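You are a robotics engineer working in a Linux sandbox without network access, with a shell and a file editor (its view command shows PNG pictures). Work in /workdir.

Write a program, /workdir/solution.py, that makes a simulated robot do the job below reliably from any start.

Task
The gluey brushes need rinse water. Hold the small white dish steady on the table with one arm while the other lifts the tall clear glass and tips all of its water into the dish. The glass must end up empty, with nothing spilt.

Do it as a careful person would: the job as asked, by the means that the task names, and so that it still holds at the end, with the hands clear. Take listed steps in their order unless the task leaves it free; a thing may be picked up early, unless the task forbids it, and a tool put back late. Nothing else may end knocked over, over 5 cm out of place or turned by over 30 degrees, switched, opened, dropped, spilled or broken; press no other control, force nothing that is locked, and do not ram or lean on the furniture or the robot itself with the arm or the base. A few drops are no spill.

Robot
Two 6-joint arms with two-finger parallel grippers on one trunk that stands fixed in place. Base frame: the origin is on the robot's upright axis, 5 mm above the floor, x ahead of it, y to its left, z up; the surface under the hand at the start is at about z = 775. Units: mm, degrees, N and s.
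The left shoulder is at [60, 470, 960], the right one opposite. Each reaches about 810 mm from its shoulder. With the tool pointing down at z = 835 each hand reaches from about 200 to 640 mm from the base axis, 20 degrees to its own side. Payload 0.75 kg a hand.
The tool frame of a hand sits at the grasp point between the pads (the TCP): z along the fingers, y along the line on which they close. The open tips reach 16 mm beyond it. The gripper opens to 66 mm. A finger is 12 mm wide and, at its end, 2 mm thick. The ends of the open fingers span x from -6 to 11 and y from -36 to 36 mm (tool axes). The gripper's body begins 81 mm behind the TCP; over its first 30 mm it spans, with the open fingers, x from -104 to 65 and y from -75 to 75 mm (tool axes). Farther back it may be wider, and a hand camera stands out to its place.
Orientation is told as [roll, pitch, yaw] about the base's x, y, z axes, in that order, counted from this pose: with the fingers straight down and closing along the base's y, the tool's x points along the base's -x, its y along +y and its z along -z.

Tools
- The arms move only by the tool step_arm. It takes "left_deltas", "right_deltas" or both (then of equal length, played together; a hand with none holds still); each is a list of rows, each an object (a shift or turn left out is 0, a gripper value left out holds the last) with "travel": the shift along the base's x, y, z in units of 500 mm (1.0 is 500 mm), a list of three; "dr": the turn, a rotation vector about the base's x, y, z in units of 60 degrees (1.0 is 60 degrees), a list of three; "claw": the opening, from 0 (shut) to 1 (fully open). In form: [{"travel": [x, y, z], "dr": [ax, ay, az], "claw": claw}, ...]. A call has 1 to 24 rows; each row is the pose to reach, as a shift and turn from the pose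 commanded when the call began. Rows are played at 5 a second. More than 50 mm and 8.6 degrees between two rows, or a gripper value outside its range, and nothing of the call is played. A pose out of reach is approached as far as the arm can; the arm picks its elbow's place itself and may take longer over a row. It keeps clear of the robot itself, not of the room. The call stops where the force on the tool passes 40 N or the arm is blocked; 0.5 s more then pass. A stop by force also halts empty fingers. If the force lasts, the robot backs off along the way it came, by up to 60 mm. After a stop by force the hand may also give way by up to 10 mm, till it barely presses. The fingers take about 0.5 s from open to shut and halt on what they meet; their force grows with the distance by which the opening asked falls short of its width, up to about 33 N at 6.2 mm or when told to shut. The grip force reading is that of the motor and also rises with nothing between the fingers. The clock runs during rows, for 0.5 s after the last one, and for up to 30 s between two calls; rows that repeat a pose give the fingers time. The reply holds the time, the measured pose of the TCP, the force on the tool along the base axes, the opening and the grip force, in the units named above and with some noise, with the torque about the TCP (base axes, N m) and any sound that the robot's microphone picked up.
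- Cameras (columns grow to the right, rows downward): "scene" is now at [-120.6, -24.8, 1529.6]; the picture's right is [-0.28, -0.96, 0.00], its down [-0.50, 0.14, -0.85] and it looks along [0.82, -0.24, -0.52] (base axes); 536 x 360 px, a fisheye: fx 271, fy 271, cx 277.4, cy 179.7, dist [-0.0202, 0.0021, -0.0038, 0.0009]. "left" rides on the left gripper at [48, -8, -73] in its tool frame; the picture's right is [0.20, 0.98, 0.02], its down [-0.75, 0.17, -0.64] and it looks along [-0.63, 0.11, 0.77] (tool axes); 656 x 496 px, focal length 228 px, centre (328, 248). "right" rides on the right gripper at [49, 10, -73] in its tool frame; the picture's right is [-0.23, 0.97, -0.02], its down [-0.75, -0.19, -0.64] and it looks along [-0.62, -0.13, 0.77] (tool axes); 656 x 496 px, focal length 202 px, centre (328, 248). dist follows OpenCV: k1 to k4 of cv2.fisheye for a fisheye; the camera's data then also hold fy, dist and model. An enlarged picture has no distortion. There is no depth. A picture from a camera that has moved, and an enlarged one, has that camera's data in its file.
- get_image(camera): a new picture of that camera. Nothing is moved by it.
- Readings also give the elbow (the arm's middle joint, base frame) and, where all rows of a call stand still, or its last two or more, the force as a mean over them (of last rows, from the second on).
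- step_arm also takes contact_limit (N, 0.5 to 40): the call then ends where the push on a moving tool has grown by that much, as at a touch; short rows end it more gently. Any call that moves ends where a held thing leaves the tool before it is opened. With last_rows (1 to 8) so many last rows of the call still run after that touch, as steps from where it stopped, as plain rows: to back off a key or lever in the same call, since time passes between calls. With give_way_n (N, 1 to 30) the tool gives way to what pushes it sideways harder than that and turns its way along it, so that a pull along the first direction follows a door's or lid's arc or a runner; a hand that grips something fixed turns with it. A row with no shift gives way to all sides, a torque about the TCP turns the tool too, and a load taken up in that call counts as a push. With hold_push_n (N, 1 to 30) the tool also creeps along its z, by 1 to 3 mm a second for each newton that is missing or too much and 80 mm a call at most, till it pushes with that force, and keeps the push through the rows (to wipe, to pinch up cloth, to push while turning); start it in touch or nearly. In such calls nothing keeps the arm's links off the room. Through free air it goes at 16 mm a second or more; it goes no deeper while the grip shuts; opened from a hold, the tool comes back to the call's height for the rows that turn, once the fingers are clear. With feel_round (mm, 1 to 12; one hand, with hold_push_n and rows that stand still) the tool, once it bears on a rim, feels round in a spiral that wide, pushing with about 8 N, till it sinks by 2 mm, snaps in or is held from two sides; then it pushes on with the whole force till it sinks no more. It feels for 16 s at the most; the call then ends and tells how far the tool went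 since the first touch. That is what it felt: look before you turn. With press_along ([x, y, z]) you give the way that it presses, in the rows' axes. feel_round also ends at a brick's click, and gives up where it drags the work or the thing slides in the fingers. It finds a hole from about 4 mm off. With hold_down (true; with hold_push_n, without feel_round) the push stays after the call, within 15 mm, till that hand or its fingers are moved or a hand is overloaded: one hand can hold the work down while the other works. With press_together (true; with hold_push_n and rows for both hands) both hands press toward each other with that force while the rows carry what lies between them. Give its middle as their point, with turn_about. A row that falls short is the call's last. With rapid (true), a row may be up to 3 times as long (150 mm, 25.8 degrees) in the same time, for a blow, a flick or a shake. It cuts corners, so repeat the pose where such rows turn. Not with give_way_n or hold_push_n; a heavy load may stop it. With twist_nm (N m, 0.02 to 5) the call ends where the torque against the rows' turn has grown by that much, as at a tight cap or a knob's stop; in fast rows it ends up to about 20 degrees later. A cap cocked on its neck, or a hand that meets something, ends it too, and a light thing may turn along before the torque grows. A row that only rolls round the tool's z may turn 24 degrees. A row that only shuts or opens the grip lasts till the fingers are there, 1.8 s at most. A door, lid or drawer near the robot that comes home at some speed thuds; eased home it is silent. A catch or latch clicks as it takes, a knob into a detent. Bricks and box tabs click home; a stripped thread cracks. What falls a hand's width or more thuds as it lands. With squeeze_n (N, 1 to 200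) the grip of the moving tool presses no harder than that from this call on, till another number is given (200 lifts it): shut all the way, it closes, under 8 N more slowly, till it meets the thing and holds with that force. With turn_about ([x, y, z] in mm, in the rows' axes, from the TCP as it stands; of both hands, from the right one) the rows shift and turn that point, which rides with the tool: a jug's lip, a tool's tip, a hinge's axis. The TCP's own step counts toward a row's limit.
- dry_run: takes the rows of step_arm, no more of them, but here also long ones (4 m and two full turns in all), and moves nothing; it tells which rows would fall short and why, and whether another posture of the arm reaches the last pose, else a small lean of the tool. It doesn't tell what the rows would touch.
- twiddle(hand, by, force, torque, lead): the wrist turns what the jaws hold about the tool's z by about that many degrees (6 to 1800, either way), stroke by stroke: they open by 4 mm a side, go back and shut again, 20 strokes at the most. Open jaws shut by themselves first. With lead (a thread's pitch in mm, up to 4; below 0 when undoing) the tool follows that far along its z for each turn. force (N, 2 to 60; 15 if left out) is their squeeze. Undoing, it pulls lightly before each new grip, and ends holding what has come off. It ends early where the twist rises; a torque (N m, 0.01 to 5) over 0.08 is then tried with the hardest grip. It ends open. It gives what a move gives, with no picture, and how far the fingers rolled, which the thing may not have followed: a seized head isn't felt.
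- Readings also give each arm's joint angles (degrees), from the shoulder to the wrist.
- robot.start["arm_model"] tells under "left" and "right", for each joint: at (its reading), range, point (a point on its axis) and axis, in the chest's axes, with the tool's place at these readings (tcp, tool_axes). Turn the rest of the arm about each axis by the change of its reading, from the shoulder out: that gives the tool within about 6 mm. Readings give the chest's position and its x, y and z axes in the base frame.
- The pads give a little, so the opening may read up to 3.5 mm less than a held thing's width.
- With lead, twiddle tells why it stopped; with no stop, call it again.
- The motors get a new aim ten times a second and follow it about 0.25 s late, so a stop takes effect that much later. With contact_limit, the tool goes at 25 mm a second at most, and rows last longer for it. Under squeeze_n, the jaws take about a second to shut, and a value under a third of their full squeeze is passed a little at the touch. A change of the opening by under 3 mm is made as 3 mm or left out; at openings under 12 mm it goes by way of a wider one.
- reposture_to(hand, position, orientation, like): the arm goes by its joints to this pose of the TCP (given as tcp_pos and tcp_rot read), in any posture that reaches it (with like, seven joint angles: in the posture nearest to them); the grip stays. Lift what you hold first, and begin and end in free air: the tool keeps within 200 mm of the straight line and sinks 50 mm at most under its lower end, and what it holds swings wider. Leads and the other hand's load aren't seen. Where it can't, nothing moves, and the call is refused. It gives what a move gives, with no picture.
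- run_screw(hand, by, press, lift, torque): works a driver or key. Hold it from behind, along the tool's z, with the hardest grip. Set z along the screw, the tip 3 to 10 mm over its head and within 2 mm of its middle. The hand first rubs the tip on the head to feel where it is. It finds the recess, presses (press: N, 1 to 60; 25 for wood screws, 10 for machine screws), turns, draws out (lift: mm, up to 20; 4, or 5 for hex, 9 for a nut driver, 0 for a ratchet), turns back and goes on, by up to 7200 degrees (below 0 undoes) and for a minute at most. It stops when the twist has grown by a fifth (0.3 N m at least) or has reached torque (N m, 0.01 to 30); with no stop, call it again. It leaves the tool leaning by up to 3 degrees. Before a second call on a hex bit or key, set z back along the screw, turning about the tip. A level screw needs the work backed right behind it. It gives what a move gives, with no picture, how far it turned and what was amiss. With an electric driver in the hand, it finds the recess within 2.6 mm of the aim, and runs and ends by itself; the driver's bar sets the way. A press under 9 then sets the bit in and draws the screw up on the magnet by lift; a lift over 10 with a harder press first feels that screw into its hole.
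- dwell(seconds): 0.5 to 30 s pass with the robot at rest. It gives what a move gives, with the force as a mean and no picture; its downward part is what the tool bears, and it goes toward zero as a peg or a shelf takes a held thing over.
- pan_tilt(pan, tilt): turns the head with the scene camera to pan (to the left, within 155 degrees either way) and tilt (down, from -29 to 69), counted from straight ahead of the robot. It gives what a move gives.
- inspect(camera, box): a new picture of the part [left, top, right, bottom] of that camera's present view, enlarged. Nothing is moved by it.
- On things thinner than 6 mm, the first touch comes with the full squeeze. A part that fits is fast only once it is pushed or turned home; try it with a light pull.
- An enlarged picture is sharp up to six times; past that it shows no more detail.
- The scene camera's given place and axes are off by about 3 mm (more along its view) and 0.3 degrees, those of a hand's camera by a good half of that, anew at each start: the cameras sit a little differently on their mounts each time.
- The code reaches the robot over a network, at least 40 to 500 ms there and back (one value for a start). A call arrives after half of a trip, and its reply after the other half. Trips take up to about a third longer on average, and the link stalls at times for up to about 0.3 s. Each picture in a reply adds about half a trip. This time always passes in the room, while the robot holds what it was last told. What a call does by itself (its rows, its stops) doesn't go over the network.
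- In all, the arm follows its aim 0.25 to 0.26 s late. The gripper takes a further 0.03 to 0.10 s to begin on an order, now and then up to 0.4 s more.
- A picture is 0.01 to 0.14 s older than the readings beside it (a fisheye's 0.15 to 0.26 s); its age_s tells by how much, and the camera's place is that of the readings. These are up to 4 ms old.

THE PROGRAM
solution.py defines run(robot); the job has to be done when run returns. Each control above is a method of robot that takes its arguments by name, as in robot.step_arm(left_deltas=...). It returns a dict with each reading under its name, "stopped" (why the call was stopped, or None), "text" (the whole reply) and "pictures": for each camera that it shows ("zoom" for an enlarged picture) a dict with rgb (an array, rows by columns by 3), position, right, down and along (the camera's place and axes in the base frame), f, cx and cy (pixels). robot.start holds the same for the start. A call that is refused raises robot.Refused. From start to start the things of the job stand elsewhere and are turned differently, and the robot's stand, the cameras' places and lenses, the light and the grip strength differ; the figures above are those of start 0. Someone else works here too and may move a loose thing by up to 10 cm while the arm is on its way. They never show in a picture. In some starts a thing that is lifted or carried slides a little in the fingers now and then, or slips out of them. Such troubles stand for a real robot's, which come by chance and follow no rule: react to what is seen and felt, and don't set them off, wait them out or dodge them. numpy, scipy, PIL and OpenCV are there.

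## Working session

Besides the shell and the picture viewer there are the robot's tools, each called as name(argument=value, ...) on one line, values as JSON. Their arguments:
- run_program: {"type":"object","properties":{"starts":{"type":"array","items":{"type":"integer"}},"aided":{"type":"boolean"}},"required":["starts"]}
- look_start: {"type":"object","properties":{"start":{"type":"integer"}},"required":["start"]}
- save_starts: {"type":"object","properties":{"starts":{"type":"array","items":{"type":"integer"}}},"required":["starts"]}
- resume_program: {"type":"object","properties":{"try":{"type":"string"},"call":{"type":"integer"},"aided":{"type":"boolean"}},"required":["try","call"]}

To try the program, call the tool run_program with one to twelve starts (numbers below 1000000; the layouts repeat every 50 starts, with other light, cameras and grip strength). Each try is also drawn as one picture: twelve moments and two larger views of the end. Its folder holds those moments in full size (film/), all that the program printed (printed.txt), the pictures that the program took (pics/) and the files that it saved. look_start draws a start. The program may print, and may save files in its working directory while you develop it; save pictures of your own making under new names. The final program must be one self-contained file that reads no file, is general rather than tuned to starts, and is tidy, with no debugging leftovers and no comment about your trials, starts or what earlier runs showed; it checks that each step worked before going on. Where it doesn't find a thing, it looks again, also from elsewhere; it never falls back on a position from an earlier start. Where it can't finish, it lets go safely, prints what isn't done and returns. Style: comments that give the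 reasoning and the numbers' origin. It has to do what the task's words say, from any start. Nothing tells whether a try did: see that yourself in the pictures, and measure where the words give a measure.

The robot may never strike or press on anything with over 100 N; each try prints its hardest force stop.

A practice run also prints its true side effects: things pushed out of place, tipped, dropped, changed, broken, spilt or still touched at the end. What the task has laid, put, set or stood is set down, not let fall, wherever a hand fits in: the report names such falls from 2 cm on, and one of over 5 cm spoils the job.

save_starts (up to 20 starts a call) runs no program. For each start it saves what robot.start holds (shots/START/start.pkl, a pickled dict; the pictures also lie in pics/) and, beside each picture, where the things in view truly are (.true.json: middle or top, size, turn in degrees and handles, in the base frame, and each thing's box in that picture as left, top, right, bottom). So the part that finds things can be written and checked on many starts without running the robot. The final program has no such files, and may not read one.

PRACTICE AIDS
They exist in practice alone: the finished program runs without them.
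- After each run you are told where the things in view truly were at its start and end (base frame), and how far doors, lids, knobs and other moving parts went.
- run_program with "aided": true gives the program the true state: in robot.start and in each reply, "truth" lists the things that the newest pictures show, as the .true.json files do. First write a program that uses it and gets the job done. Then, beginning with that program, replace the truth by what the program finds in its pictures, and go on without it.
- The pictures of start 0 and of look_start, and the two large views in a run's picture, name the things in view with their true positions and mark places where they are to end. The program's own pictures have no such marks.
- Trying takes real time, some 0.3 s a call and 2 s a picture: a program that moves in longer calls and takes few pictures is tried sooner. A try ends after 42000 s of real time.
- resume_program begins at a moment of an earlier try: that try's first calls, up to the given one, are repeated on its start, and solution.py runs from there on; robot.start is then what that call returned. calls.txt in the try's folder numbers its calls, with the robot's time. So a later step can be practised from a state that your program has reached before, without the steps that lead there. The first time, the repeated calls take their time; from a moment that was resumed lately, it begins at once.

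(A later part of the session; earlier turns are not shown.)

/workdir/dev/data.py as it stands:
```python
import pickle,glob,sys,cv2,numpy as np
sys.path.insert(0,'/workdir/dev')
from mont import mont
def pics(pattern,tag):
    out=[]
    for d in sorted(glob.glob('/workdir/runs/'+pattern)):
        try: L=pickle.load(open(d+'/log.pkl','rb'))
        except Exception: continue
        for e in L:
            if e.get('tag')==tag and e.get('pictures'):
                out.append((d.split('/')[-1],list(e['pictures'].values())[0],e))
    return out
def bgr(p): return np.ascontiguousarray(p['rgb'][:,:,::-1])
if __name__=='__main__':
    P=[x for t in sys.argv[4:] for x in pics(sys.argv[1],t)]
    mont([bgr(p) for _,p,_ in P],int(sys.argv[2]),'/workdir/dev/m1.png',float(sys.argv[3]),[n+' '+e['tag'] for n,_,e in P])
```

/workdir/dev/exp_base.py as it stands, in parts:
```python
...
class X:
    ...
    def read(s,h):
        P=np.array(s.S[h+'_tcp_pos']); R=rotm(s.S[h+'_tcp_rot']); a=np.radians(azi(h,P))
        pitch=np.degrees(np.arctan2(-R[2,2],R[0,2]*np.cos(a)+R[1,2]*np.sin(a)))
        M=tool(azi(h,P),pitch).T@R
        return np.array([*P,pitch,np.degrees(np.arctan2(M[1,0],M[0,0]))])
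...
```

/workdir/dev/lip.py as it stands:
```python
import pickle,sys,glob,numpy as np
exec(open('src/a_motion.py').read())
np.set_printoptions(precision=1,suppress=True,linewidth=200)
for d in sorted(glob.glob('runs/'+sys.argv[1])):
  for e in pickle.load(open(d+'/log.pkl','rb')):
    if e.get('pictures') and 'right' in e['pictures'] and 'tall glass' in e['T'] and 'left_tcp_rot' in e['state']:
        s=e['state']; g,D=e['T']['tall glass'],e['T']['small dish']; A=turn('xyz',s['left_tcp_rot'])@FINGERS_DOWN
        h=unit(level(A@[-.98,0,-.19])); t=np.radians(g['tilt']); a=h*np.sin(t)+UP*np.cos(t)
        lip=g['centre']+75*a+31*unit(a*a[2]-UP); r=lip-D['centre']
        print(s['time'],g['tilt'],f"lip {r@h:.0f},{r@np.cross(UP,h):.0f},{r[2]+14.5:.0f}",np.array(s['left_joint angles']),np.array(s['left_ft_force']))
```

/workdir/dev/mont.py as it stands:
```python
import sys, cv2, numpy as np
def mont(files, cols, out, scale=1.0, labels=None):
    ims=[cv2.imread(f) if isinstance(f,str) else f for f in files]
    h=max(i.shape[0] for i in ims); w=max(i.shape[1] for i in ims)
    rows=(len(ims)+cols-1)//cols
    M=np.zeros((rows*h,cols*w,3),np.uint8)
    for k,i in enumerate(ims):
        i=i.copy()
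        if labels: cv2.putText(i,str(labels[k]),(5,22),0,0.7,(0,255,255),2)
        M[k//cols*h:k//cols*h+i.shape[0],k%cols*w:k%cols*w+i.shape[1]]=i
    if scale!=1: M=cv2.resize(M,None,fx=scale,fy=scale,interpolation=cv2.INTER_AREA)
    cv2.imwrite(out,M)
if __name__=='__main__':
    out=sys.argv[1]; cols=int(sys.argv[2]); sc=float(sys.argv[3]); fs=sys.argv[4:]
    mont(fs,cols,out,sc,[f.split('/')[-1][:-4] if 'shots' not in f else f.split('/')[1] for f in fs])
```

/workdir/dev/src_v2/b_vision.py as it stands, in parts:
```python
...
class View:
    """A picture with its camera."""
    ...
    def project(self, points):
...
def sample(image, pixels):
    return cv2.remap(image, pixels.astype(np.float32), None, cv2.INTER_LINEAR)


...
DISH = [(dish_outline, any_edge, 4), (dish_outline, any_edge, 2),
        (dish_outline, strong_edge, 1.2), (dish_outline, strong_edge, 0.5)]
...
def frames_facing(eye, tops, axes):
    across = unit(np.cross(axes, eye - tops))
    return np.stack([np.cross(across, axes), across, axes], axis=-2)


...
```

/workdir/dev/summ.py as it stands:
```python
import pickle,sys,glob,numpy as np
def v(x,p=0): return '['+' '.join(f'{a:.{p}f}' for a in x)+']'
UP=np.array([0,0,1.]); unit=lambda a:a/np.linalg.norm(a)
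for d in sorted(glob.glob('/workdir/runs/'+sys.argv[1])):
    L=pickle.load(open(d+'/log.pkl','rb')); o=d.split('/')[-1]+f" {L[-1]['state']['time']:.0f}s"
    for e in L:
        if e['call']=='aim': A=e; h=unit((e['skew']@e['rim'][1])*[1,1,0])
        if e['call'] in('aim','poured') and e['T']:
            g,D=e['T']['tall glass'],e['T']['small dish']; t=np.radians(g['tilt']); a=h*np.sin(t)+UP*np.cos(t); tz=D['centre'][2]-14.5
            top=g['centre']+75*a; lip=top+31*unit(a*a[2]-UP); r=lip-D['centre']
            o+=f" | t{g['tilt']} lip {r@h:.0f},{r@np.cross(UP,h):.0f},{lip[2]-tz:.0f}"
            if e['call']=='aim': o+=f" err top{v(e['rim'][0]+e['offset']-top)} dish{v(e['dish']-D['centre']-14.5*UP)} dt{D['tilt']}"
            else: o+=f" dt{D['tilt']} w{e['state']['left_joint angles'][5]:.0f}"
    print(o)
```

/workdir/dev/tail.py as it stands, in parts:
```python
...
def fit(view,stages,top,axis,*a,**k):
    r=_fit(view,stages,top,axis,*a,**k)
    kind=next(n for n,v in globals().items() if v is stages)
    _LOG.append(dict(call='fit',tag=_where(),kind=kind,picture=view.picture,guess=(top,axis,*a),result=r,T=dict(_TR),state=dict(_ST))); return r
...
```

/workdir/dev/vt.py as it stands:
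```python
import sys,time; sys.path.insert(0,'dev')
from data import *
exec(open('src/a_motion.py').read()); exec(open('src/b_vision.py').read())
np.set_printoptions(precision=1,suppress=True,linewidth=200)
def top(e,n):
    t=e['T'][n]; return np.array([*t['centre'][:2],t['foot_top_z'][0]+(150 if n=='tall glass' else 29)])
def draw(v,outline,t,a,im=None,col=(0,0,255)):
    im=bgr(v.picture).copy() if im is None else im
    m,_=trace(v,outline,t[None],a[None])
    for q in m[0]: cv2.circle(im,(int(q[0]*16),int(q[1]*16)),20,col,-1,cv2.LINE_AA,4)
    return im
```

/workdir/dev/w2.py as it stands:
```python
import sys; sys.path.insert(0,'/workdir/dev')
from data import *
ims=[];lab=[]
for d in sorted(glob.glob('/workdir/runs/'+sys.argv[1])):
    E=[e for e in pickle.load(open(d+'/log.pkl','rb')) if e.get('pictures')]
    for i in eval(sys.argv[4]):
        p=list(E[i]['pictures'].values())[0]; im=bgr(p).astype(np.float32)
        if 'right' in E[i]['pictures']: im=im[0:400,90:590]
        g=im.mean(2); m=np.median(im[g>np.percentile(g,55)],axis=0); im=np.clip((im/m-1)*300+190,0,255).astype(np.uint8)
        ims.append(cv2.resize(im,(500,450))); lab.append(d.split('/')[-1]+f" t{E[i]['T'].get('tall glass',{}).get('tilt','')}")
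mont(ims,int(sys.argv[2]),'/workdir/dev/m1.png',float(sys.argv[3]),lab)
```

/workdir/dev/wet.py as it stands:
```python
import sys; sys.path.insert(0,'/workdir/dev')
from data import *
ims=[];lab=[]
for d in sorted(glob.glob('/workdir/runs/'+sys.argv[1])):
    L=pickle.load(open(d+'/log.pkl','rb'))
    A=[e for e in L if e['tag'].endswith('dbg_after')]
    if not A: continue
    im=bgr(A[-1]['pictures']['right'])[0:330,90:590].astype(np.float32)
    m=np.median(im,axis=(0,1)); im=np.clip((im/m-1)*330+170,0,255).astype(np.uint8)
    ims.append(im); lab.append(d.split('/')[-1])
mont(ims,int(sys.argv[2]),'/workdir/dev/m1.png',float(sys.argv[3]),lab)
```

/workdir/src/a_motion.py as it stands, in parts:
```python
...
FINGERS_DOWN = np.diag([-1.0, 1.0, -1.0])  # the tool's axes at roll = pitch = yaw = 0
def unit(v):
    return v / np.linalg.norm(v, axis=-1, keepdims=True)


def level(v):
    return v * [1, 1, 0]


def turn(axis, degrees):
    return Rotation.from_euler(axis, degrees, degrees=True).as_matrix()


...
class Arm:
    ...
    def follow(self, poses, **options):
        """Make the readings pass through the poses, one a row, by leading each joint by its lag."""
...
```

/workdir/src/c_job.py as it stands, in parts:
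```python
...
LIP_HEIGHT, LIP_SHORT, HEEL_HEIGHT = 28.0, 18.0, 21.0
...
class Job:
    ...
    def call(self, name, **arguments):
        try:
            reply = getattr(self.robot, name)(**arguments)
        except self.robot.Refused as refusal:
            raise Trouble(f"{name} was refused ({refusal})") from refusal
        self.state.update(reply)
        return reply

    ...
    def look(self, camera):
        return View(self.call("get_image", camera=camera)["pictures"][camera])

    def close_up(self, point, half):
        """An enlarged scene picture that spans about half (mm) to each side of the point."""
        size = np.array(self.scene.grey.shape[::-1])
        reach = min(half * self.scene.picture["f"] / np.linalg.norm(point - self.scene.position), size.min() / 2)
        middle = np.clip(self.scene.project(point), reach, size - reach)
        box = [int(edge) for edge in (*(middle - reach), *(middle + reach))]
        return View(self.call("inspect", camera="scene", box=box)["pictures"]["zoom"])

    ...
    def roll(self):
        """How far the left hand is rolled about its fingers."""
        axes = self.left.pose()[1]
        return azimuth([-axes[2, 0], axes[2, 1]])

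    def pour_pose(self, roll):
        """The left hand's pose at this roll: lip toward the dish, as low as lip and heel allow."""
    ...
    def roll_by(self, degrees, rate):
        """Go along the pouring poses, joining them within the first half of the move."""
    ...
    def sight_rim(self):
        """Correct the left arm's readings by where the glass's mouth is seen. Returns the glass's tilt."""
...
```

```bash
cd /workdir && cat > dev/t3.py <<'E'
exec(open('/workdir/dev/vt.py').read())
for d in sorted(glob.glob('runs/'+sys.argv[1])):
    E=[e for e in pickle.load(open(d+'/log.pkl','rb')) if e['call']=='step_arm']
    for i,e in enumerate(E):
        if e['tag'].endswith('free_left/grip'):
            a,b,c=E[i-1:i+2]; A=turn('xyz',a['state']['left_tcp_rot'])@FINGERS_DOWN; z=unit(level(A[:,2])); B=np.array([z,np.cross(UP,z),UP])
            p=lambda e:np.array(e['state']['left_tcp_pos']); g=lambda e:np.array(e['T']['tall glass']['centre']); q=lambda e:np.array(e['state']['left_joint angles'])[[0,4,6]]
            n=0
            while E[i-1-n]['tag'].endswith('touch_down'): n+=1
            k=sum(g(x)[2]<=g(b)[2]+.5 for x in E[i-n:i])
            print(d[5:],'steps',n,'on table',k,'F',B@a['state']['left_ft_force'],'open',B@(p(b)-p(a)),B@(g(b)-g(a)),'back',B@(p(c)-p(b)),q(c)-q(b),B@(g(c)-g(b)))
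E
python3 dev/t3.py '037*'; python3 dev/summ.py '037*'; python3 dev/area.py '037*'; python3 dev/wet.py '037*' 3 0.9
```

```text
037_start10 steps 11 on table 1 F [-9.2 -4.5 13.1] open [-0.4 -0.3 -3. ] [-0.8  1.2  0. ] back [-67.3   4.2  24. ] [-10.9  -9.4  -1.5] [0. 0. 0.]
037_start16 steps 11 on table 5 F [-10.7  -0.8  12.1] open [-1.   1.4 -6.8] [-0.7 -0.7  0. ] back [-68.2  -0.7  29.2] [-0.4 -0.3  0.1] [0. 0. 0.]
037_start16 steps 11 on table 4 F [-9.7 -1.3 15.4] open [-0.9  0.  -4.7] [0. 0. 0.] back [-66.9  -1.1  28.4] [-0.3 -0.3 -0.1] [0. 0. 0.]
037_start2 steps 9 on table 0 F [-8.2  1.  11. ] open [-0.7 -0.4 -8. ] [-0.7  0.7 -1. ] back [-68.1   1.7  31.4] [-0.8 -0.6  0.1] [-12.1   1.7   0. ]
037_start2 steps 13 on table 3 F [-11.1   1.   14.6] open [-1.4 -1.8 -8.3] [0. 0. 0.] back [-65.8   2.8  30.8] [-1.4  0.  -0.3] [-1.4 -0.1  0. ]
037_start3 steps 13 on table 0 F [-14.5   1.4  13. ] open [-1.5  0.4 -8.7] [-1.4  0.  -1. ] back [-65.4  -2.2  33.8] [ 1.1 -0.9  1.1] [0. 0. 0.]
037_start5 steps 14 on table 5 F [-12.4  -1.6  15.5] open [-1.7  0.  -7. ] [0. 0. 0.] back [-65.3   3.1  28.7] [-2.5 -1.8 -0.3] [0. 0. 0.]
037_start10 133s | t72 lip -17,-1,69 err top[-4 2 1] dish[-7 2 4] dt0 | t111 lip -13,17,25 dt0 w-24
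037_start16 228s | t71 lip -15,-1,72 err top[-1 2 -4] dish[-5 4 0] dt1 | t109 lip -9,15,29 dt1 w-21
037_start2 161s | t73 lip -15,-2,74 err top[5 1 -2] dish[-2 1 2] dt1 | t110 lip -16,18,28 dt0 w-15
037_start3 157s | t73 lip -15,0,72 err top[7 -2 -2] dish[4 -2 1] dt0 | t110 lip -4,17,31 dt0 w-26
037_start5 142s | t73 lip -21,2,67 err top[-5 -1 -0] dish[-6 -2 -0] dt2 | t111 lip -14,18,26 dt0 w-22
037 scene 1141 right 209 all 549
037 scene 992 right 652 all 654
037 scene 1119 right 20 all 897
037 scene 705 right 1157 all 1157
037 scene 1677 right 443 all 1900Traceback (most recent call last):
  File "/workdir/dev/wet.py", line 11, in <module>
    mont(ims,int(sys.argv[2]),'/workdir/dev/m1.png',float(sys.argv[3]),lab)
    ~~~~^^^^^^^^^^^^^^^^^^^^^^^^^^^^^^^^^^^^^^^^^^^^^^^^^^^^^^^^^^^^^^^^^^^
  File "/workdir/dev/mont.py", line 4, in mont
    h=max(i.shape[0] for i in ims); w=max(i.shape[1] for i in ims)
ValueError: max() iterable argument is empty
```

```bash
cd /workdir && python3 - <<'E'
import pickle,glob
for d in sorted(glob.glob('runs/037*')):
    n=0
    for e in pickle.load(open(d+'/log.pkl','rb')):
        n=e.get('n',n)
        if e['call']=='aim': print(d,n)
E
cat > dev/e7.py <<'E'
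def wet():
    j.close_up(j.dish-29*UP,170); j.look('right')
pp=j.pour_pose; base=dict(LIP_SHORT=LIP_SHORT,HEEL_HEIGHT=HEEL_HEIGHT,LIP_HEIGHT=LIP_HEIGHT)
tilt=j.sight_rim(); wet(); dr=j.roll()-tilt
def pose(r):
    globals().update(LIP_SHORT=max(S,-5+62*max(0,-np.cos(np.radians(r-dr)))),HEEL_HEIGHT=H,LIP_HEIGHT=Z)
    return pp(r)
j.pour_pose=pose
for _ in range(2):
    j.roll_by(A[0]-tilt,8); tilt=j.sight_rim()
j.call('dwell',seconds=W); j.look('right')
t=np.arange(.2,T[-1]+.01,.2)
j.left.follow([j.pour_pose(r) for r in j.roll()-tilt+np.interp(t,T,A)])
j.look('right')
j.call('dwell',seconds=3)
j.pour_pose=pp; globals().update(base)
j.roll_by(72+dr-j.roll(),25); j.call('dwell',seconds=4); wet()
j.call('inspect',camera='right',box=[290,90,510,300])
E
python3 dev/res.py 037_start3 84 dev/e7.py 'T=POUR_SECONDS;A=POUR_TILTS;S=18;H=21;Z=28;W=.5' | tail -1
```

```text
runs/037_start10 77
runs/037_start16 100
runs/037_start2 97
runs/037_start3 76
runs/037_start5 73
Trying again: the dish is not where it was.
```

```bash
cd /workdir && rm runs/037_start3/state84.txt; python3 dev/res.py 037_start3 76 dev/e7.py 'T=POUR_SECONDS;A=POUR_TILTS;S=18;H=21;Z=28;W=.5' >/dev/null
```

```text
(no output)
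```

resume_program(try="037_start3", call=76, aided=true)

```text
start 3: the program ran to its end; ended at 120 s after 18 calls; force stops 0; side effects: jar of brushes tipped; flake dish is still touched; jar of brushes is still touched; picture: runs/038_start3/film.png
truly, at the start (base frame, mm): tall glass middle [467.0, 55.0, 856.0], turned 107.0 degrees; small dish middle [375.0, -135.0, 796.0], turned 120.0 degrees; soft mop brush middle [550.0, -203.0, 789.0], turned -4.0 degrees; ring stamp middle [607.0, -275.0, 806.0], turned -94.0 degrees; heart stamp middle [633.0, -155.0, 806.0], turned -71.0 degrees; jar lid middle [663.0, -74.0, 804.0], turned -93.0 degrees
truly, at the end (base frame, mm): tall glass middle [496.0, -47.0, 865.0], turned 97.0 degrees; small dish middle [417.0, -100.0, 796.0], turned 115.0 degrees; jar lid middle [663.0, -74.0, 804.0], turned -93.0 degrees; heart stamp middle [633.0, -155.0, 806.0], turned -71.0 degrees; dial middle [639.0, 91.0, 829.0], turned to 0.0 degrees (shut 0.0, open 355.0); soft mop brush middle [550.0, -203.0, 789.0], turned -4.0 degrees; kitchen timer middle [639.0, 91.0, 798.0], turned -23.0 degrees; ring stamp middle [607.0, -275.0, 806.0], turned -94.0 degrees; star stamp middle [752.0, -164.0, 806.0], turned -99.0 degrees; jar lid middle [797.0, 23.0, 808.0], turned -66.0 degrees; jar lid middle [813.0, -51.0, 808.0], turned -116.0 degrees; kitchen scale middle [602.0, 269.0, 790.0], turned -85.0 degrees; wooden jar tray middle [819.0, 7.0, 790.0], turned -124.0 degrees; jar lid middle [842.0, -8.0, 808.0], turned -141.0 degrees; jar lid middle [826.0, 66.0, 808.0], turned -91.0 degrees; mini stamp pad middle [745.0, -332.0, 792.0], turned -77.0 degrees
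truly, parts that move: dial turns from 0 (shut) to 355 (open) degrees: 0 at the start, 0 to 0 on the way, 0 at the end; desk fan speed dial turns from 0 (shut) to 120 (open) degrees: 0 at the start, 0 to 0 on the way, 0 at the end
```

```bash
cd /workdir && python3 dev/res.py 037_start3 76 dev/e7.py 'T=POUR_SECONDS;A=POUR_TILTS;S=-5;H=10;Z=26;W=3' >/dev/null
```

```text
(no output)
```

resume_program(try="037_start3", call=76, aided=true)

```text
start 3: the program ran to its end; ended at 123 s after 18 calls; force stops 0; side effects: jar of brushes tipped; flake dish is still touched; jar of brushes is still touched; picture: runs/039_start3/film.png
truly, at the start (base frame, mm): tall glass middle [467.0, 55.0, 856.0], turned 107.0 degrees; small dish middle [375.0, -135.0, 796.0], turned 120.0 degrees; soft mop brush middle [550.0, -203.0, 789.0], turned -4.0 degrees; ring stamp middle [607.0, -275.0, 806.0], turned -94.0 degrees; heart stamp middle [633.0, -155.0, 806.0], turned -71.0 degrees; jar lid middle [663.0, -74.0, 804.0], turned -93.0 degrees
truly, at the end (base frame, mm): tall glass middle [493.0, -46.0, 860.0], turned 97.0 degrees; small dish middle [417.0, -100.0, 796.0], turned 115.0 degrees; jar lid middle [663.0, -74.0, 804.0], turned -93.0 degrees; heart stamp middle [633.0, -155.0, 806.0], turned -71.0 degrees; soft mop brush middle [550.0, -203.0, 789.0], turned -4.0 degrees; dial middle [639.0, 91.0, 829.0], turned to 0.0 degrees (shut 0.0, open 355.0); kitchen timer middle [639.0, 91.0, 798.0], turned -23.0 degrees; ring stamp middle [607.0, -275.0, 806.0], turned -94.0 degrees; star stamp middle [752.0, -164.0, 806.0], turned -99.0 degrees; jar lid middle [797.0, 23.0, 808.0], turned -66.0 degrees; jar lid middle [813.0, -51.0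, 808.0], turned -116.0 degrees; kitchen scale middle [602.0, 269.0, 790.0], turned -85.0 degrees; wooden jar tray middle [819.0, 7.0, 790.0], turned -124.0 degrees; jar lid middle [842.0, -8.0, 808.0], turned -141.0 degrees; jar lid middle [826.0, 66.0, 808.0], turned -91.0 degrees; mini stamp pad middle [745.0, -332.0, 792.0], turned -77.0 degrees
truly, parts that move: dial turns from 0 (shut) to 355 (open) degrees: 0 at the start, 0 to 0 on the way, 0 at the end
```

```bash
cd /workdir && python3 dev/res.py 037_start3 76 dev/e7.py 'T=[0,1,8,9.4,11];A=[72,77,90,95,112];S=18;H=6;Z=26;W=3' >/dev/null
```

```text
(no output)
```

resume_program(try="037_start3", call=76, aided=true)

```text
start 3: the program ran to its end; ended at 131 s after 20 calls; force stops 0; side effects: jar of brushes tipped; flake dish is still touched; jar of brushes is still touched; picture: runs/040_start3/film.png
truly, at the start (base frame, mm): tall glass middle [467.0, 55.0, 856.0], turned 107.0 degrees; small dish middle [375.0, -135.0, 796.0], turned 120.0 degrees; soft mop brush middle [550.0, -203.0, 789.0], turned -4.0 degrees; ring stamp middle [607.0, -275.0, 806.0], turned -94.0 degrees; heart stamp middle [633.0, -155.0, 806.0], turned -71.0 degrees; jar lid middle [663.0, -74.0, 804.0], turned -93.0 degrees
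truly, at the end (base frame, mm): tall glass middle [495.0, -45.0, 864.0], turned 97.0 degrees; small dish middle [417.0, -100.0, 796.0], turned 115.0 degrees; jar lid middle [663.0, -74.0, 804.0], turned -93.0 degrees; heart stamp middle [633.0, -155.0, 806.0], turned -71.0 degrees; dial middle [639.0, 91.0, 829.0], turned to 0.0 degrees (shut 0.0, open 355.0); soft mop brush middle [550.0, -203.0, 789.0], turned -4.0 degrees; kitchen timer middle [639.0, 91.0, 798.0], turned -23.0 degrees; ring stamp middle [607.0, -275.0, 806.0], turned -94.0 degrees; star stamp middle [752.0, -164.0, 806.0], turned -99.0 degrees; jar lid middle [797.0, 23.0, 808.0], turned -66.0 degrees; jar lid middle [813.0, -51.0, 808.0], turned -116.0 degrees; kitchen scale middle [602.0, 269.0, 790.0], turned -85.0 degrees; wooden jar tray middle [819.0, 7.0, 790.0], turned -124.0 degrees; jar lid middle [842.0, -8.0, 808.0], turned -141.0 degrees; jar lid middle [826.0, 66.0, 808.0], turned -91.0 degrees; mini stamp pad middle [745.0, -332.0, 792.0], turned -77.0 degrees
truly, parts that move: dial turns from 0 (shut) to 355 (open) degrees: 0 at the start, 0 to 0 on the way, 0 at the end
```

```bash
cd /workdir && python3 dev/lip.py '0[34][890]_start3' | cut -c1-30; python3 dev/area.py '0[34][890]_start3';  python3 dev/w2.py '0[34][890]_start3' 3 0.9 '[-3,-2,-1]'
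```

```text
101.3 73 lip -17,-7,66 [ 51.7 
107.2 110 lip -5,-3,29 [  54.5
118.8 72 lip -14,-5,77 [ 51.8 
104.0 72 lip 8,-4,63 [ 53.6  4
109.9 111 lip -11,-7,24 [  53.
121.5 72 lip -12,-8,72 [ 52.  
103.8 72 lip -10,-5,65 [ 52.1 
117.8 110 lip -7,-6,27 [  54.3
129.2 72 lip -14,-7,76 [ 51.9 
038 scene 20 right 273 all 273
039 scene 100 right 469 all 474
040 scene 207 right 467 all 495
```

View /workdir/dev/m1.png

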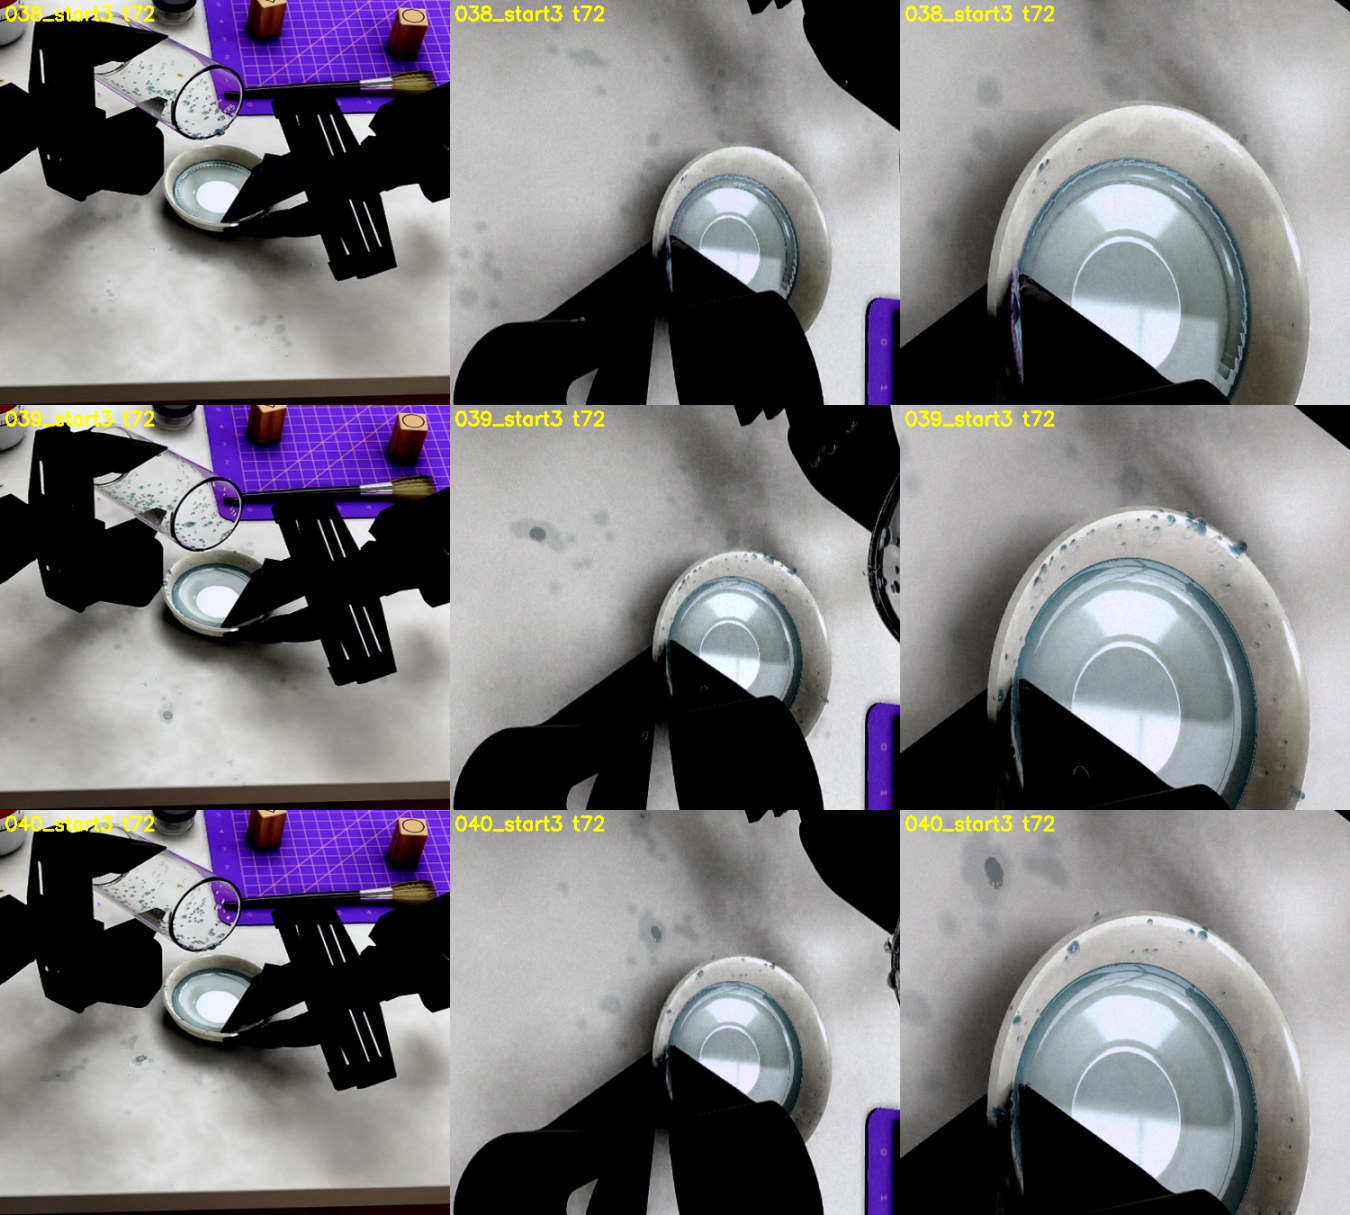

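```bash
cd /workdir && cat > dev/pool.py <<'E'
exec(open('/workdir/dev/vt.py').read())
from scipy.ndimage import gaussian_filter1d as gf
def level_of(v,D,sector):
    t,a,sc=fit(v,DISH[2:],D,UP,5,3)
    F=frames_facing(v.position,t,a); hs=np.arange(8,24,.02); r=np.interp(hs,[7,13.5,21,29],[29.5,36.5,40.5,42.5])
    ang=np.radians(np.arange(180-sector,180+sector,1.))
    P=t+np.stack([r[:,None]*np.cos(ang),r[:,None]*np.sin(ang),(hs-29)[:,None]+0*ang],-1)@F
    c=sample(v.picture['rgb'].astype(np.float32),v.project(P))+1
    g=gf(gf(np.log(c[...,0]),8,axis=0,order=1),2,axis=1); tint=gf(gf(np.log(c[...,2]/c[...,0]),30,axis=0,order=1),4,axis=1).argmin(0)
    g[np.abs(np.arange(len(hs))[:,None]-tint)>40]=-9
    h=hs[g.argmax(0)]
    return np.median(h),np.mean(np.sort(h)[len(h)//5:-len(h)//5]),np.std(np.diff(h)),sc
if __name__=='__main__':
  for pat in sys.argv[1:]:
   for d in sorted(glob.glob('runs/'+pat)):
    e=[e for e in pickle.load(open(d+'/log.pkl','rb')) if e['call']=='inspect'][-1]
    v=View(e['pictures']['zoom']); print(d[5:],np.round(level_of(v,top(e,'small dish'),50),3).tolist())
E
python3 dev/pool.py '0[34][890]_start3'
sed -i "s/j.call('dwell',seconds=4); wet()/j.call('dwell',seconds=12); wet()/" dev/e7.py; echo "j.call('pan_tilt',pan=150,tilt=0)" >> dev/e7.py
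python3 dev/res.py 037_start3 76 dev/e7.py 'T=[0,1,8,9.4,11];A=[72,77,90,95,112];S=38;H=2;Z=24;W=3' >/dev/null
```

```text
038_start3 [15.1, 15.109, 0.039, 0.442]
039_start3 [16.94, 16.905, 0.181, 0.446]
040_start3 [16.91, 16.976, 0.106, 0.44]
```

resume_program(try="037_start3", call=76, aided=true)

```text
start 3: the program ran to its end; ended at 142 s after 21 calls; force stops 0; side effects: jar of brushes tipped; flake dish is still touched; jar of brushes is still touched; picture: runs/041_start3/film.png
truly, at the start (base frame, mm): tall glass middle [467.0, 55.0, 856.0], turned 107.0 degrees; small dish middle [375.0, -135.0, 796.0], turned 120.0 degrees; soft mop brush middle [550.0, -203.0, 789.0], turned -4.0 degrees; ring stamp middle [607.0, -275.0, 806.0], turned -94.0 degrees; heart stamp middle [633.0, -155.0, 806.0], turned -71.0 degrees; jar lid middle [663.0, -74.0, 804.0], turned -93.0 degrees
truly, at the end (base frame, mm): tall glass middle [499.0, -45.0, 860.0], turned 92.0 degrees; small dish middle [417.0, -100.0, 796.0], turned 115.0 degrees; soft mop brush middle [550.0, -203.0, 789.0], turned -4.0 degrees
truly, parts that move: dial turns from 0 (shut) to 355 (open) degrees: 0 at the start, 0 to 0 on the way, 0 at the end
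```

```bash
cd /workdir && python3 dev/res.py 037_start3 76 dev/e7.py 'T=POUR_SECONDS;A=POUR_TILTS;S=38;H=10;Z=26;W=3' >/dev/null
```

```text
(no output)
```

resume_program(try="037_start3", call=76, aided=true)

```text
start 3: the program ran to its end; ended at 134 s after 19 calls; force stops 0; side effects: jar of brushes tipped; flake dish is still touched; jar of brushes is still touched; picture: runs/042_start3/film.png
truly, at the start (base frame, mm): tall glass middle [467.0, 55.0, 856.0], turned 107.0 degrees; small dish middle [375.0, -135.0, 796.0], turned 120.0 degrees; soft mop brush middle [550.0, -203.0, 789.0], turned -4.0 degrees; ring stamp middle [607.0, -275.0, 806.0], turned -94.0 degrees; heart stamp middle [633.0, -155.0, 806.0], turned -71.0 degrees; jar lid middle [663.0, -74.0, 804.0], turned -93.0 degrees
truly, at the end (base frame, mm): tall glass middle [497.0, -46.0, 860.0], turned 91.0 degrees; small dish middle [417.0, -100.0, 796.0], turned 115.0 degrees; soft mop brush middle [550.0, -203.0, 789.0], turned -4.0 degrees
truly, parts that move: dial turns from 0 (shut) to 355 (open) degrees: 0 at the start, 0 to 0 on the way, 0 at the end
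```

```bash
cd /workdir && python3 dev/res.py 037_start3 76 dev/e7.py 'T=POUR_SECONDS;A=POUR_TILTS;S=18;H=21;Z=28;W=1' >/dev/null
```

```text
(no output)
```

resume_program(try="037_start3", call=76, aided=true)

```text
start 3: the program ran to its end; ended at 132 s after 19 calls; force stops 0; side effects: jar of brushes tipped; flake dish is still touched; jar of brushes is still touched; picture: runs/043_start3/film.png
truly, at the start (base frame, mm): tall glass middle [467.0, 55.0, 856.0], turned 107.0 degrees; small dish middle [375.0, -135.0, 796.0], turned 120.0 degrees; soft mop brush middle [550.0, -203.0, 789.0], turned -4.0 degrees; ring stamp middle [607.0, -275.0, 806.0], turned -94.0 degrees; heart stamp middle [633.0, -155.0, 806.0], turned -71.0 degrees; jar lid middle [663.0, -74.0, 804.0], turned -93.0 degrees
truly, at the end (base frame, mm): tall glass middle [497.0, -46.0, 858.0], turned 98.0 degrees; small dish middle [417.0, -100.0, 796.0], turned 115.0 degrees; soft mop brush middle [550.0, -203.0, 789.0], turned -4.0 degrees
truly, parts that move: dial turns from 0 (shut) to 355 (open) degrees: 0 at the start, 0 to 0 on the way, 0 at the end
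```

```bash
cd /workdir && python3 dev/lip.py '04[123]_start3' | cut -c1-24 | paste - - -; python3 dev/area.py '04[123]_start3'; python3 dev/pool.py '04[123]_start3';  python3 dev/w2.py '04[123]_start3' 3 0.9 '[-2]'
```

```text
104.0 71 lip -34,-6,52 [	118.0 108 lip -25,-3,26 	137.5 70 lip -18,-5,75 [
104.0 72 lip -34,-8,57 [	109.9 107 lip -24,-5,26 	129.5 70 lip -15,-5,75 [
101.8 72 lip -14,-7,67 [	107.7 110 lip -6,-2,28 [	127.5 72 lip -15,-5,71 [
041 scene 136 right 422 all 515
042 scene 278 right 658 all 759
043 scene 98 right 392 all 394
041_start3 [16.72, 16.765, 0.122, 0.444]
042_start3 [16.68, 16.692, 0.128, 0.443]
043_start3 [15.02, 15.03, 0.028, 0.471]
```

View /workdir/dev/m1.png

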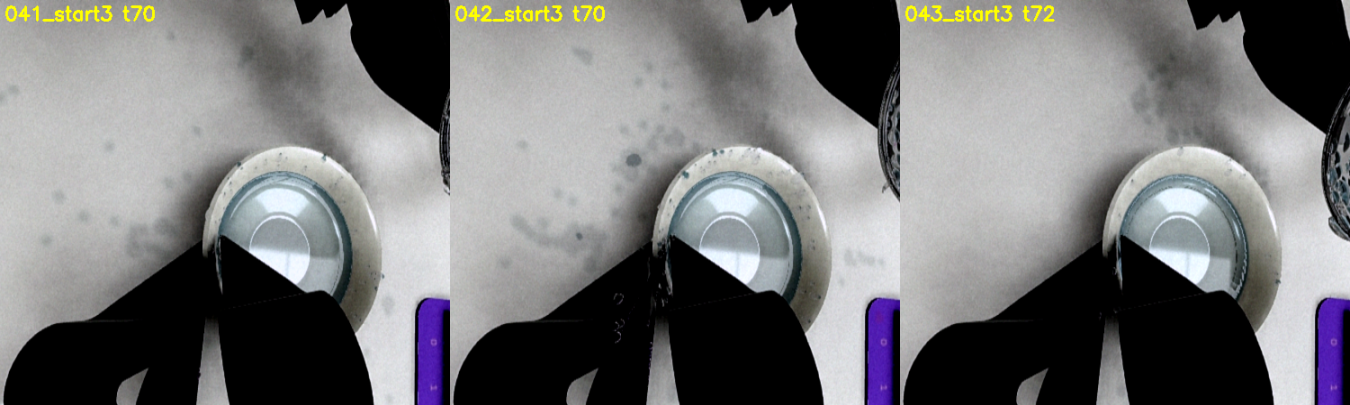

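```bash
cd /workdir && printf 'def run(robot):\n    robot.pan_tilt(pan=150,tilt=0)\n' > solution.py; sed -n '56,64p;84,92p' runs/029_start10/calls.txt | paste - - -
```

```text
56 59.8 s step_arm	57 59.9 s inspect	58 60.1 s get_image
59 65.5 s step_arm	60 69.1 s dwell	61 69.2 s get_image
62 72.4 s step_arm	63 76.3 s step_arm	64 76.4 s get_image
84 101.5 s step_arm	85 104.0 s step_arm	86 108.4 s step_arm
87 111.4 s step_arm	88 112.4 s step_arm	89 114.8 s step_arm
90 116.5 s step_arm	91 119.5 s step_arm	92 119.6 s inspect
```

resume_program(try="029_start10", call=61)

```text
start 10: the program ran to its end; ended at 72 s after 1 calls; force stops 0; side effects: jar of brushes tipped; flake dish is still touched; jar of brushes is still touched; picture: runs/044_start10/film.png
truly, at the start (base frame, mm): tall glass middle [285.0, 96.0, 854.0], turned -72.0 degrees; small dish middle [424.0, -199.0, 794.0], turned 27.0 degrees; kitchen scale tare button middle [520.0, 180.0, 798.0], slid to -0.0 (shut 0.0, open 2.0); soft mop brush middle [521.0, -215.0, 787.0], turned -5.0 degrees; heart stamp middle [597.0, -159.0, 803.0], turned -66.0 degrees; ring stamp middle [635.0, -275.0, 803.0], turned -63.0 degrees; kitchen scale middle [590.0, 255.0, 788.0], turned -76.0 degrees; star stamp middle [675.0, -230.0, 803.0], turned -134.0 degrees; jar lid middle [636.0, -69.0, 802.0], turned -57.0 degrees; dial middle [698.0, 118.0, 827.0], turned to 0.0 degrees (shut 0.0, open 355.0); kitchen timer middle [698.0, 118.0, 796.0], turned -38.0 degrees
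truly, at the end (base frame, mm): tall glass middle [499.0, -130.0, 860.0], turned -62.0 degrees; small dish middle [430.0, -154.0, 794.0], turned 28.0 degrees; heart stamp middle [597.0, -159.0, 803.0], turned -66.0 degrees; soft mop brush middle [521.0, -215.0, 787.0], turned -5.0 degrees; ring stamp middle [635.0, -275.0, 803.0], turned -63.0 degrees; star stamp middle [675.0, -230.0, 803.0], turned -134.0 degrees; mini stamp pad middle [715.0, -345.0, 790.0], turned -77.0 degrees; blister tray middle [760.0, -336.0, 790.0], turned -76.0 degrees
truly, parts that move: kitchen scale tare button slides from 0 (shut) to 2 (open) mm: -0 at the start, -0 to -0 on the way, -0 at the end; dial turns from 0 (shut) to 355 (open) degrees: 0 at the start, 0 to 0 on the way, 0 at the end
```

resume_program(try="029_start10", call=86)

```text
start 10: the program ran to its end; ended at 111 s after 1 calls; force stops 0; side effects: flake dish is still touched; picture: runs/045_start10/film.png
truly, at the start (base frame, mm): tall glass middle [285.0, 96.0, 854.0], turned -72.0 degrees; small dish middle [424.0, -199.0, 794.0], turned 27.0 degrees; kitchen scale tare button middle [520.0, 180.0, 798.0], slid to -0.0 (shut 0.0, open 2.0); soft mop brush middle [521.0, -215.0, 787.0], turned -5.0 degrees; heart stamp middle [597.0, -159.0, 803.0], turned -66.0 degrees; ring stamp middle [635.0, -275.0, 803.0], turned -63.0 degrees; kitchen scale middle [590.0, 255.0, 788.0], turned -76.0 degrees; star stamp middle [675.0, -230.0, 803.0], turned -134.0 degrees; jar lid middle [636.0, -69.0, 802.0], turned -57.0 degrees; dial middle [698.0, 118.0, 827.0], turned to 0.0 degrees (shut 0.0, open 355.0); kitchen timer middle [698.0, 118.0, 796.0], turned -38.0 degrees
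truly, at the end (base frame, mm): tall glass middle [281.0, 93.0, 854.0], turned -67.0 degrees; small dish middle [430.0, -153.0, 794.0], turned 28.0 degrees; soft mop brush middle [521.0, -215.0, 787.0], turned -5.0 degrees; heart stamp middle [597.0, -159.0, 803.0], turned -66.0 degrees; jar lid middle [636.0, -69.0, 802.0], turned -57.0 degrees; empty jar middle [636.0, -69.0, 792.0], turned -57.0 degrees; ring stamp middle [635.0, -275.0, 803.0], turned -63.0 degrees; star stamp middle [675.0, -230.0, 803.0], turned -134.0 degrees; mini stamp pad middle [715.0, -345.0, 790.0], turned -77.0 degrees; blister tray middle [760.0, -336.0, 790.0], turned -76.0 degrees
truly, parts that move: kitchen scale tare button slides from 0 (shut) to 2 (open) mm: -0 at the start, -0 to -0 on the way, -0 at the end; dial turns from 0 (shut) to 355 (open) degrees: 0 at the start, 0 to 0 on the way, 0 at the end
```

resume_program(try="029_start10", call=88)

```text
start 10: the program ran to its end; ended at 115 s after 1 calls; force stops 0; side effects: flake dish is still touched; picture: runs/046_start10/film.png
truly, at the start (base frame, mm): tall glass middle [285.0, 96.0, 854.0], turned -72.0 degrees; small dish middle [424.0, -199.0, 794.0], turned 27.0 degrees; kitchen scale tare button middle [520.0, 180.0, 798.0], slid to -0.0 (shut 0.0, open 2.0); soft mop brush middle [521.0, -215.0, 787.0], turned -5.0 degrees; heart stamp middle [597.0, -159.0, 803.0], turned -66.0 degrees; ring stamp middle [635.0, -275.0, 803.0], turned -63.0 degrees; kitchen scale middle [590.0, 255.0, 788.0], turned -76.0 degrees; star stamp middle [675.0, -230.0, 803.0], turned -134.0 degrees; jar lid middle [636.0, -69.0, 802.0], turned -57.0 degrees; dial middle [698.0, 118.0, 827.0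], turned to 0.0 degrees (shut 0.0, open 355.0); kitchen timer middle [698.0, 118.0, 796.0], turned -38.0 degrees
truly, at the end (base frame, mm): tall glass middle [281.0, 93.0, 854.0], turned -67.0 degrees; small dish middle [430.0, -197.0, 794.0], turned 28.0 degrees; soft mop brush middle [521.0, -215.0, 787.0], turned -5.0 degrees; heart stamp middle [597.0, -159.0, 803.0], turned -66.0 degrees; ring stamp middle [635.0, -275.0, 803.0], turned -63.0 degrees; jar lid middle [636.0, -69.0, 802.0], turned -57.0 degrees; empty jar middle [636.0, -69.0, 792.0], turned -57.0 degrees; star stamp middle [675.0, -230.0, 803.0], turned -134.0 degrees; mini stamp pad middle [715.0, -345.0, 790.0], turned -77.0 degrees; blister tray middle [760.0, -336.0, 790.0], turned -76.0 degrees; burnishing sponge middle [767.0, -333.0, 795.0]; jar lid middle [746.0, -18.0, 806.0], turned -27.0 degrees; red flake jar middle [746.0, -18.0, 796.0], turned -27.0 degrees; burnishing sponge middle [802.0, -327.0, 791.0]; jar lid middle [741.0, 34.0, 806.0], turned -52.0 degrees; green flake jar middle [741.0, 34.0, 796.0], turned -52.0 degrees
truly, parts that move: kitchen scale tare button slides from 0 (shut) to 2 (open) mm: -0 at the start, -0 to -0 on the way, -0 at the end; dial turns from 0 (shut) to 355 (open) degrees: 0 at the start, 0 to 0 on the way, 0 at the end
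```

resume_program(try="029_start10", call=92)

```text
start 10: the program ran to its end; ended at 122 s after 1 calls; force stops 0; side effects: none; picture: runs/047_start10/film.png
truly, at the start (base frame, mm): tall glass middle [285.0, 96.0, 854.0], turned -72.0 degrees; small dish middle [424.0, -199.0, 794.0], turned 27.0 degrees; kitchen scale tare button middle [520.0, 180.0, 798.0], slid to -0.0 (shut 0.0, open 2.0); soft mop brush middle [521.0, -215.0, 787.0], turned -5.0 degrees; heart stamp middle [597.0, -159.0, 803.0], turned -66.0 degrees; ring stamp middle [635.0, -275.0, 803.0], turned -63.0 degrees; kitchen scale middle [590.0, 255.0, 788.0], turned -76.0 degrees; star stamp middle [675.0, -230.0, 803.0], turned -134.0 degrees; jar lid middle [636.0, -69.0, 802.0], turned -57.0 degrees; dial middle [698.0, 118.0, 827.0], turned to 0.0 degrees (shut 0.0, open 355.0); kitchen timer middle [698.0, 118.0, 796.0], turned -38.0 degrees
truly, at the end (base frame, mm): tall glass middle [281.0, 93.0, 854.0], turned -67.0 degrees; soft mop brush middle [521.0, -215.0, 787.0], turned -5.0 degrees; kitchen scale middle [590.0, 255.0, 788.0], turned -76.0 degrees; ring stamp middle [635.0, -275.0, 803.0], turned -63.0 degrees; kitchen scale tare button middle [520.0, 180.0, 798.0], slid to -0.0 (shut 0.0, open 2.0); large black card middle [637.0, -629.0, 782.0], its own corners [[514.0, -499.0, 782.0], [546.0, -783.0, 781.0], [761.0, -759.0, 782.0], [729.0, -475.0, 782.0]], 100% lying open; paper sheet middle [657.0, -598.0, 781.0], its own corners [[532.0, -473.0, 781.0], [568.0, -751.0, 781.0], [782.0, -723.0, 781.0], [746.0, -446.0, 781.0]], 100% lying open
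truly, parts that move: kitchen scale tare button slides from 0 (shut) to 2 (open) mm: -0 at the start, -0 to -0 on the way, -0 at the end; dial turns from 0 (shut) to 355 (open) degrees: 0 at the start, 0 to 0 on the way, 0 at the end
```

```bash
cd /workdir && cat > solution.py <<'E'
def run(robot):
    robot.inspect(camera='scene',box=[255,110,375,220])
    robot.pan_tilt(pan=150,tilt=0)
E
```

```text
(no output)
```

resume_program(try="029_start10", call=92)

```text
start 10: the program ran to its end; ended at 122 s after 2 calls; force stops 0; side effects: none; picture: runs/048_start10/film.png
truly, at the start (base frame, mm): tall glass middle [285.0, 96.0, 854.0], turned -72.0 degrees; small dish middle [424.0, -199.0, 794.0], turned 27.0 degrees; kitchen scale tare button middle [520.0, 180.0, 798.0], slid to -0.0 (shut 0.0, open 2.0); soft mop brush middle [521.0, -215.0, 787.0], turned -5.0 degrees; heart stamp middle [597.0, -159.0, 803.0], turned -66.0 degrees; ring stamp middle [635.0, -275.0, 803.0], turned -63.0 degrees; kitchen scale middle [590.0, 255.0, 788.0], turned -76.0 degrees; star stamp middle [675.0, -230.0, 803.0], turned -134.0 degrees; jar lid middle [636.0, -69.0, 802.0], turned -57.0 degrees; dial middle [698.0, 118.0, 827.0], turned to 0.0 degrees (shut 0.0, open 355.0); kitchen timer middle [698.0, 118.0, 796.0], turned -38.0 degrees
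truly, at the end (base frame, mm): tall glass middle [281.0, 93.0, 854.0], turned -67.0 degrees; small dish middle [430.0, -197.0, 794.0], turned 28.0 degrees; soft mop brush middle [521.0, -215.0, 787.0], turned -5.0 degrees; ring stamp middle [635.0, -275.0, 803.0], turned -63.0 degrees; large black card middle [637.0, -629.0, 782.0], its own corners [[514.0, -499.0, 782.0], [546.0, -783.0, 781.0], [761.0, -759.0, 782.0], [729.0, -475.0, 782.0]], 100% lying open; paper sheet middle [657.0, -598.0, 781.0], its own corners [[532.0, -473.0, 781.0], [568.0, -751.0, 781.0], [782.0, -723.0, 781.0], [746.0, -446.0, 781.0]], 100% lying open
truly, parts that move: kitchen scale tare button slides from 0 (shut) to 2 (open) mm: -0 at the start, -0 to -0 on the way, -0 at the end; dial turns from 0 (shut) to 355 (open) degrees: 0 at the start, 0 to 0 on the way, 0 at the end
```

resume_program(try="029_start10", call=93)

```text
start 10: the program ran to its end; ended at 122 s after 2 calls; force stops 0; side effects: none; picture: runs/049_start10/film.png
truly, at the start (base frame, mm): tall glass middle [285.0, 96.0, 854.0], turned -72.0 degrees; small dish middle [424.0, -199.0, 794.0], turned 27.0 degrees; kitchen scale tare button middle [520.0, 180.0, 798.0], slid to -0.0 (shut 0.0, open 2.0); soft mop brush middle [521.0, -215.0, 787.0], turned -5.0 degrees; heart stamp middle [597.0, -159.0, 803.0], turned -66.0 degrees; ring stamp middle [635.0, -275.0, 803.0], turned -63.0 degrees; kitchen scale middle [590.0, 255.0, 788.0], turned -76.0 degrees; star stamp middle [675.0, -230.0, 803.0], turned -134.0 degrees; jar lid middle [636.0, -69.0, 802.0], turned -57.0 degrees; dial middle [698.0, 118.0, 827.0], turned to 0.0 degrees (shut 0.0, open 355.0); kitchen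 timer middle [698.0, 118.0, 796.0], turned -38.0 degrees
truly, at the end (base frame, mm): tall glass middle [281.0, 93.0, 854.0], turned -67.0 degrees; small dish middle [430.0, -197.0, 794.0], turned 28.0 degrees; soft mop brush middle [521.0, -215.0, 787.0], turned -5.0 degrees; ring stamp middle [635.0, -275.0, 803.0], turned -63.0 degrees; large black card middle [637.0, -629.0, 782.0], its own corners [[514.0, -499.0, 782.0], [546.0, -783.0, 781.0], [761.0, -759.0, 782.0], [729.0, -475.0, 782.0]], 100% lying open; paper sheet middle [657.0, -598.0, 781.0], its own corners [[532.0, -473.0, 781.0], [568.0, -751.0, 781.0], [782.0, -723.0, 781.0], [746.0, -446.0, 781.0]], 100% lying open
truly, parts that move: kitchen scale tare button slides from 0 (shut) to 2 (open) mm: -0 at the start, -0 to -0 on the way, -0 at the end; dial turns from 0 (shut) to 355 (open) degrees: 0 at the start, 0 to 0 on the way, 0 at the end
```

```bash
cd /workdir && ls runs/048_start10/pics; python3 - <<'E'
import sys; sys.path.insert(0,'/workdir/dev')
from data import *
ims=[]
for r in ('048','049'):
    im=cv2.imread(sorted(glob.glob(f'runs/{r}_start10/pics/*zoom*.png'))[-1]).astype(np.float32)
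    g=im.mean(2); m=np.median(im[g>np.percentile(g,55)],axis=0); ims.append(np.clip((im/m-1)*400+180,0,255).astype(np.uint8))
mont(ims,2,'dev/m1.png',0.9,['048','049'])
E
```

```text
116_zoom.json
116_zoom.png
117_zoom.json
117_zoom.png
```

View /workdir/dev/m1.png

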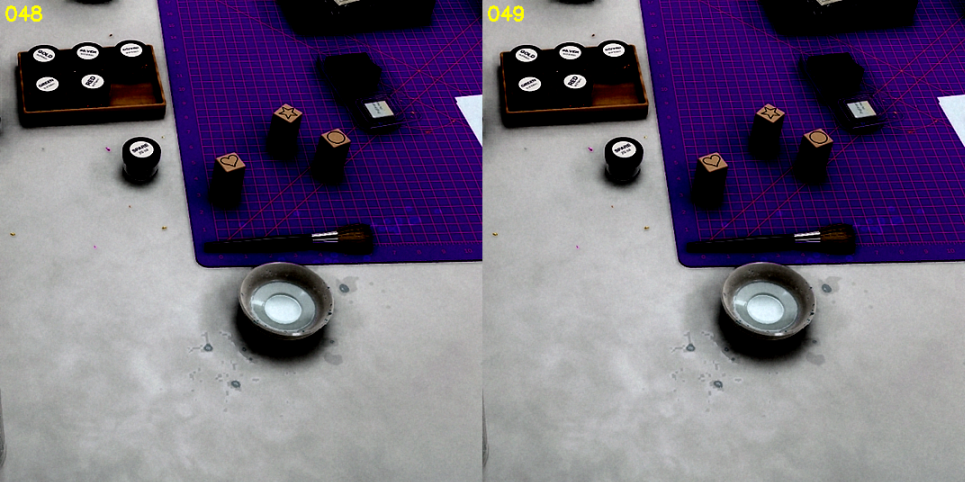

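```bash
cd /workdir && tail -7 runs/029_start10/calls.txt | paste - - - -; cat > solution.py <<'E'
def run(robot):
    robot.dwell(seconds=10)
    robot.inspect(camera='scene',box=[255,110,375,220])
    robot.pan_tilt(pan=150,tilt=0)
E
```

```text
93 119.9 s inspect	94 120.2 s inspect	95 120.5 s inspect	96 120.8 s inspect
97 121.0 s inspect	98 121.2 s inspect	99 121.3 s inspect	
```

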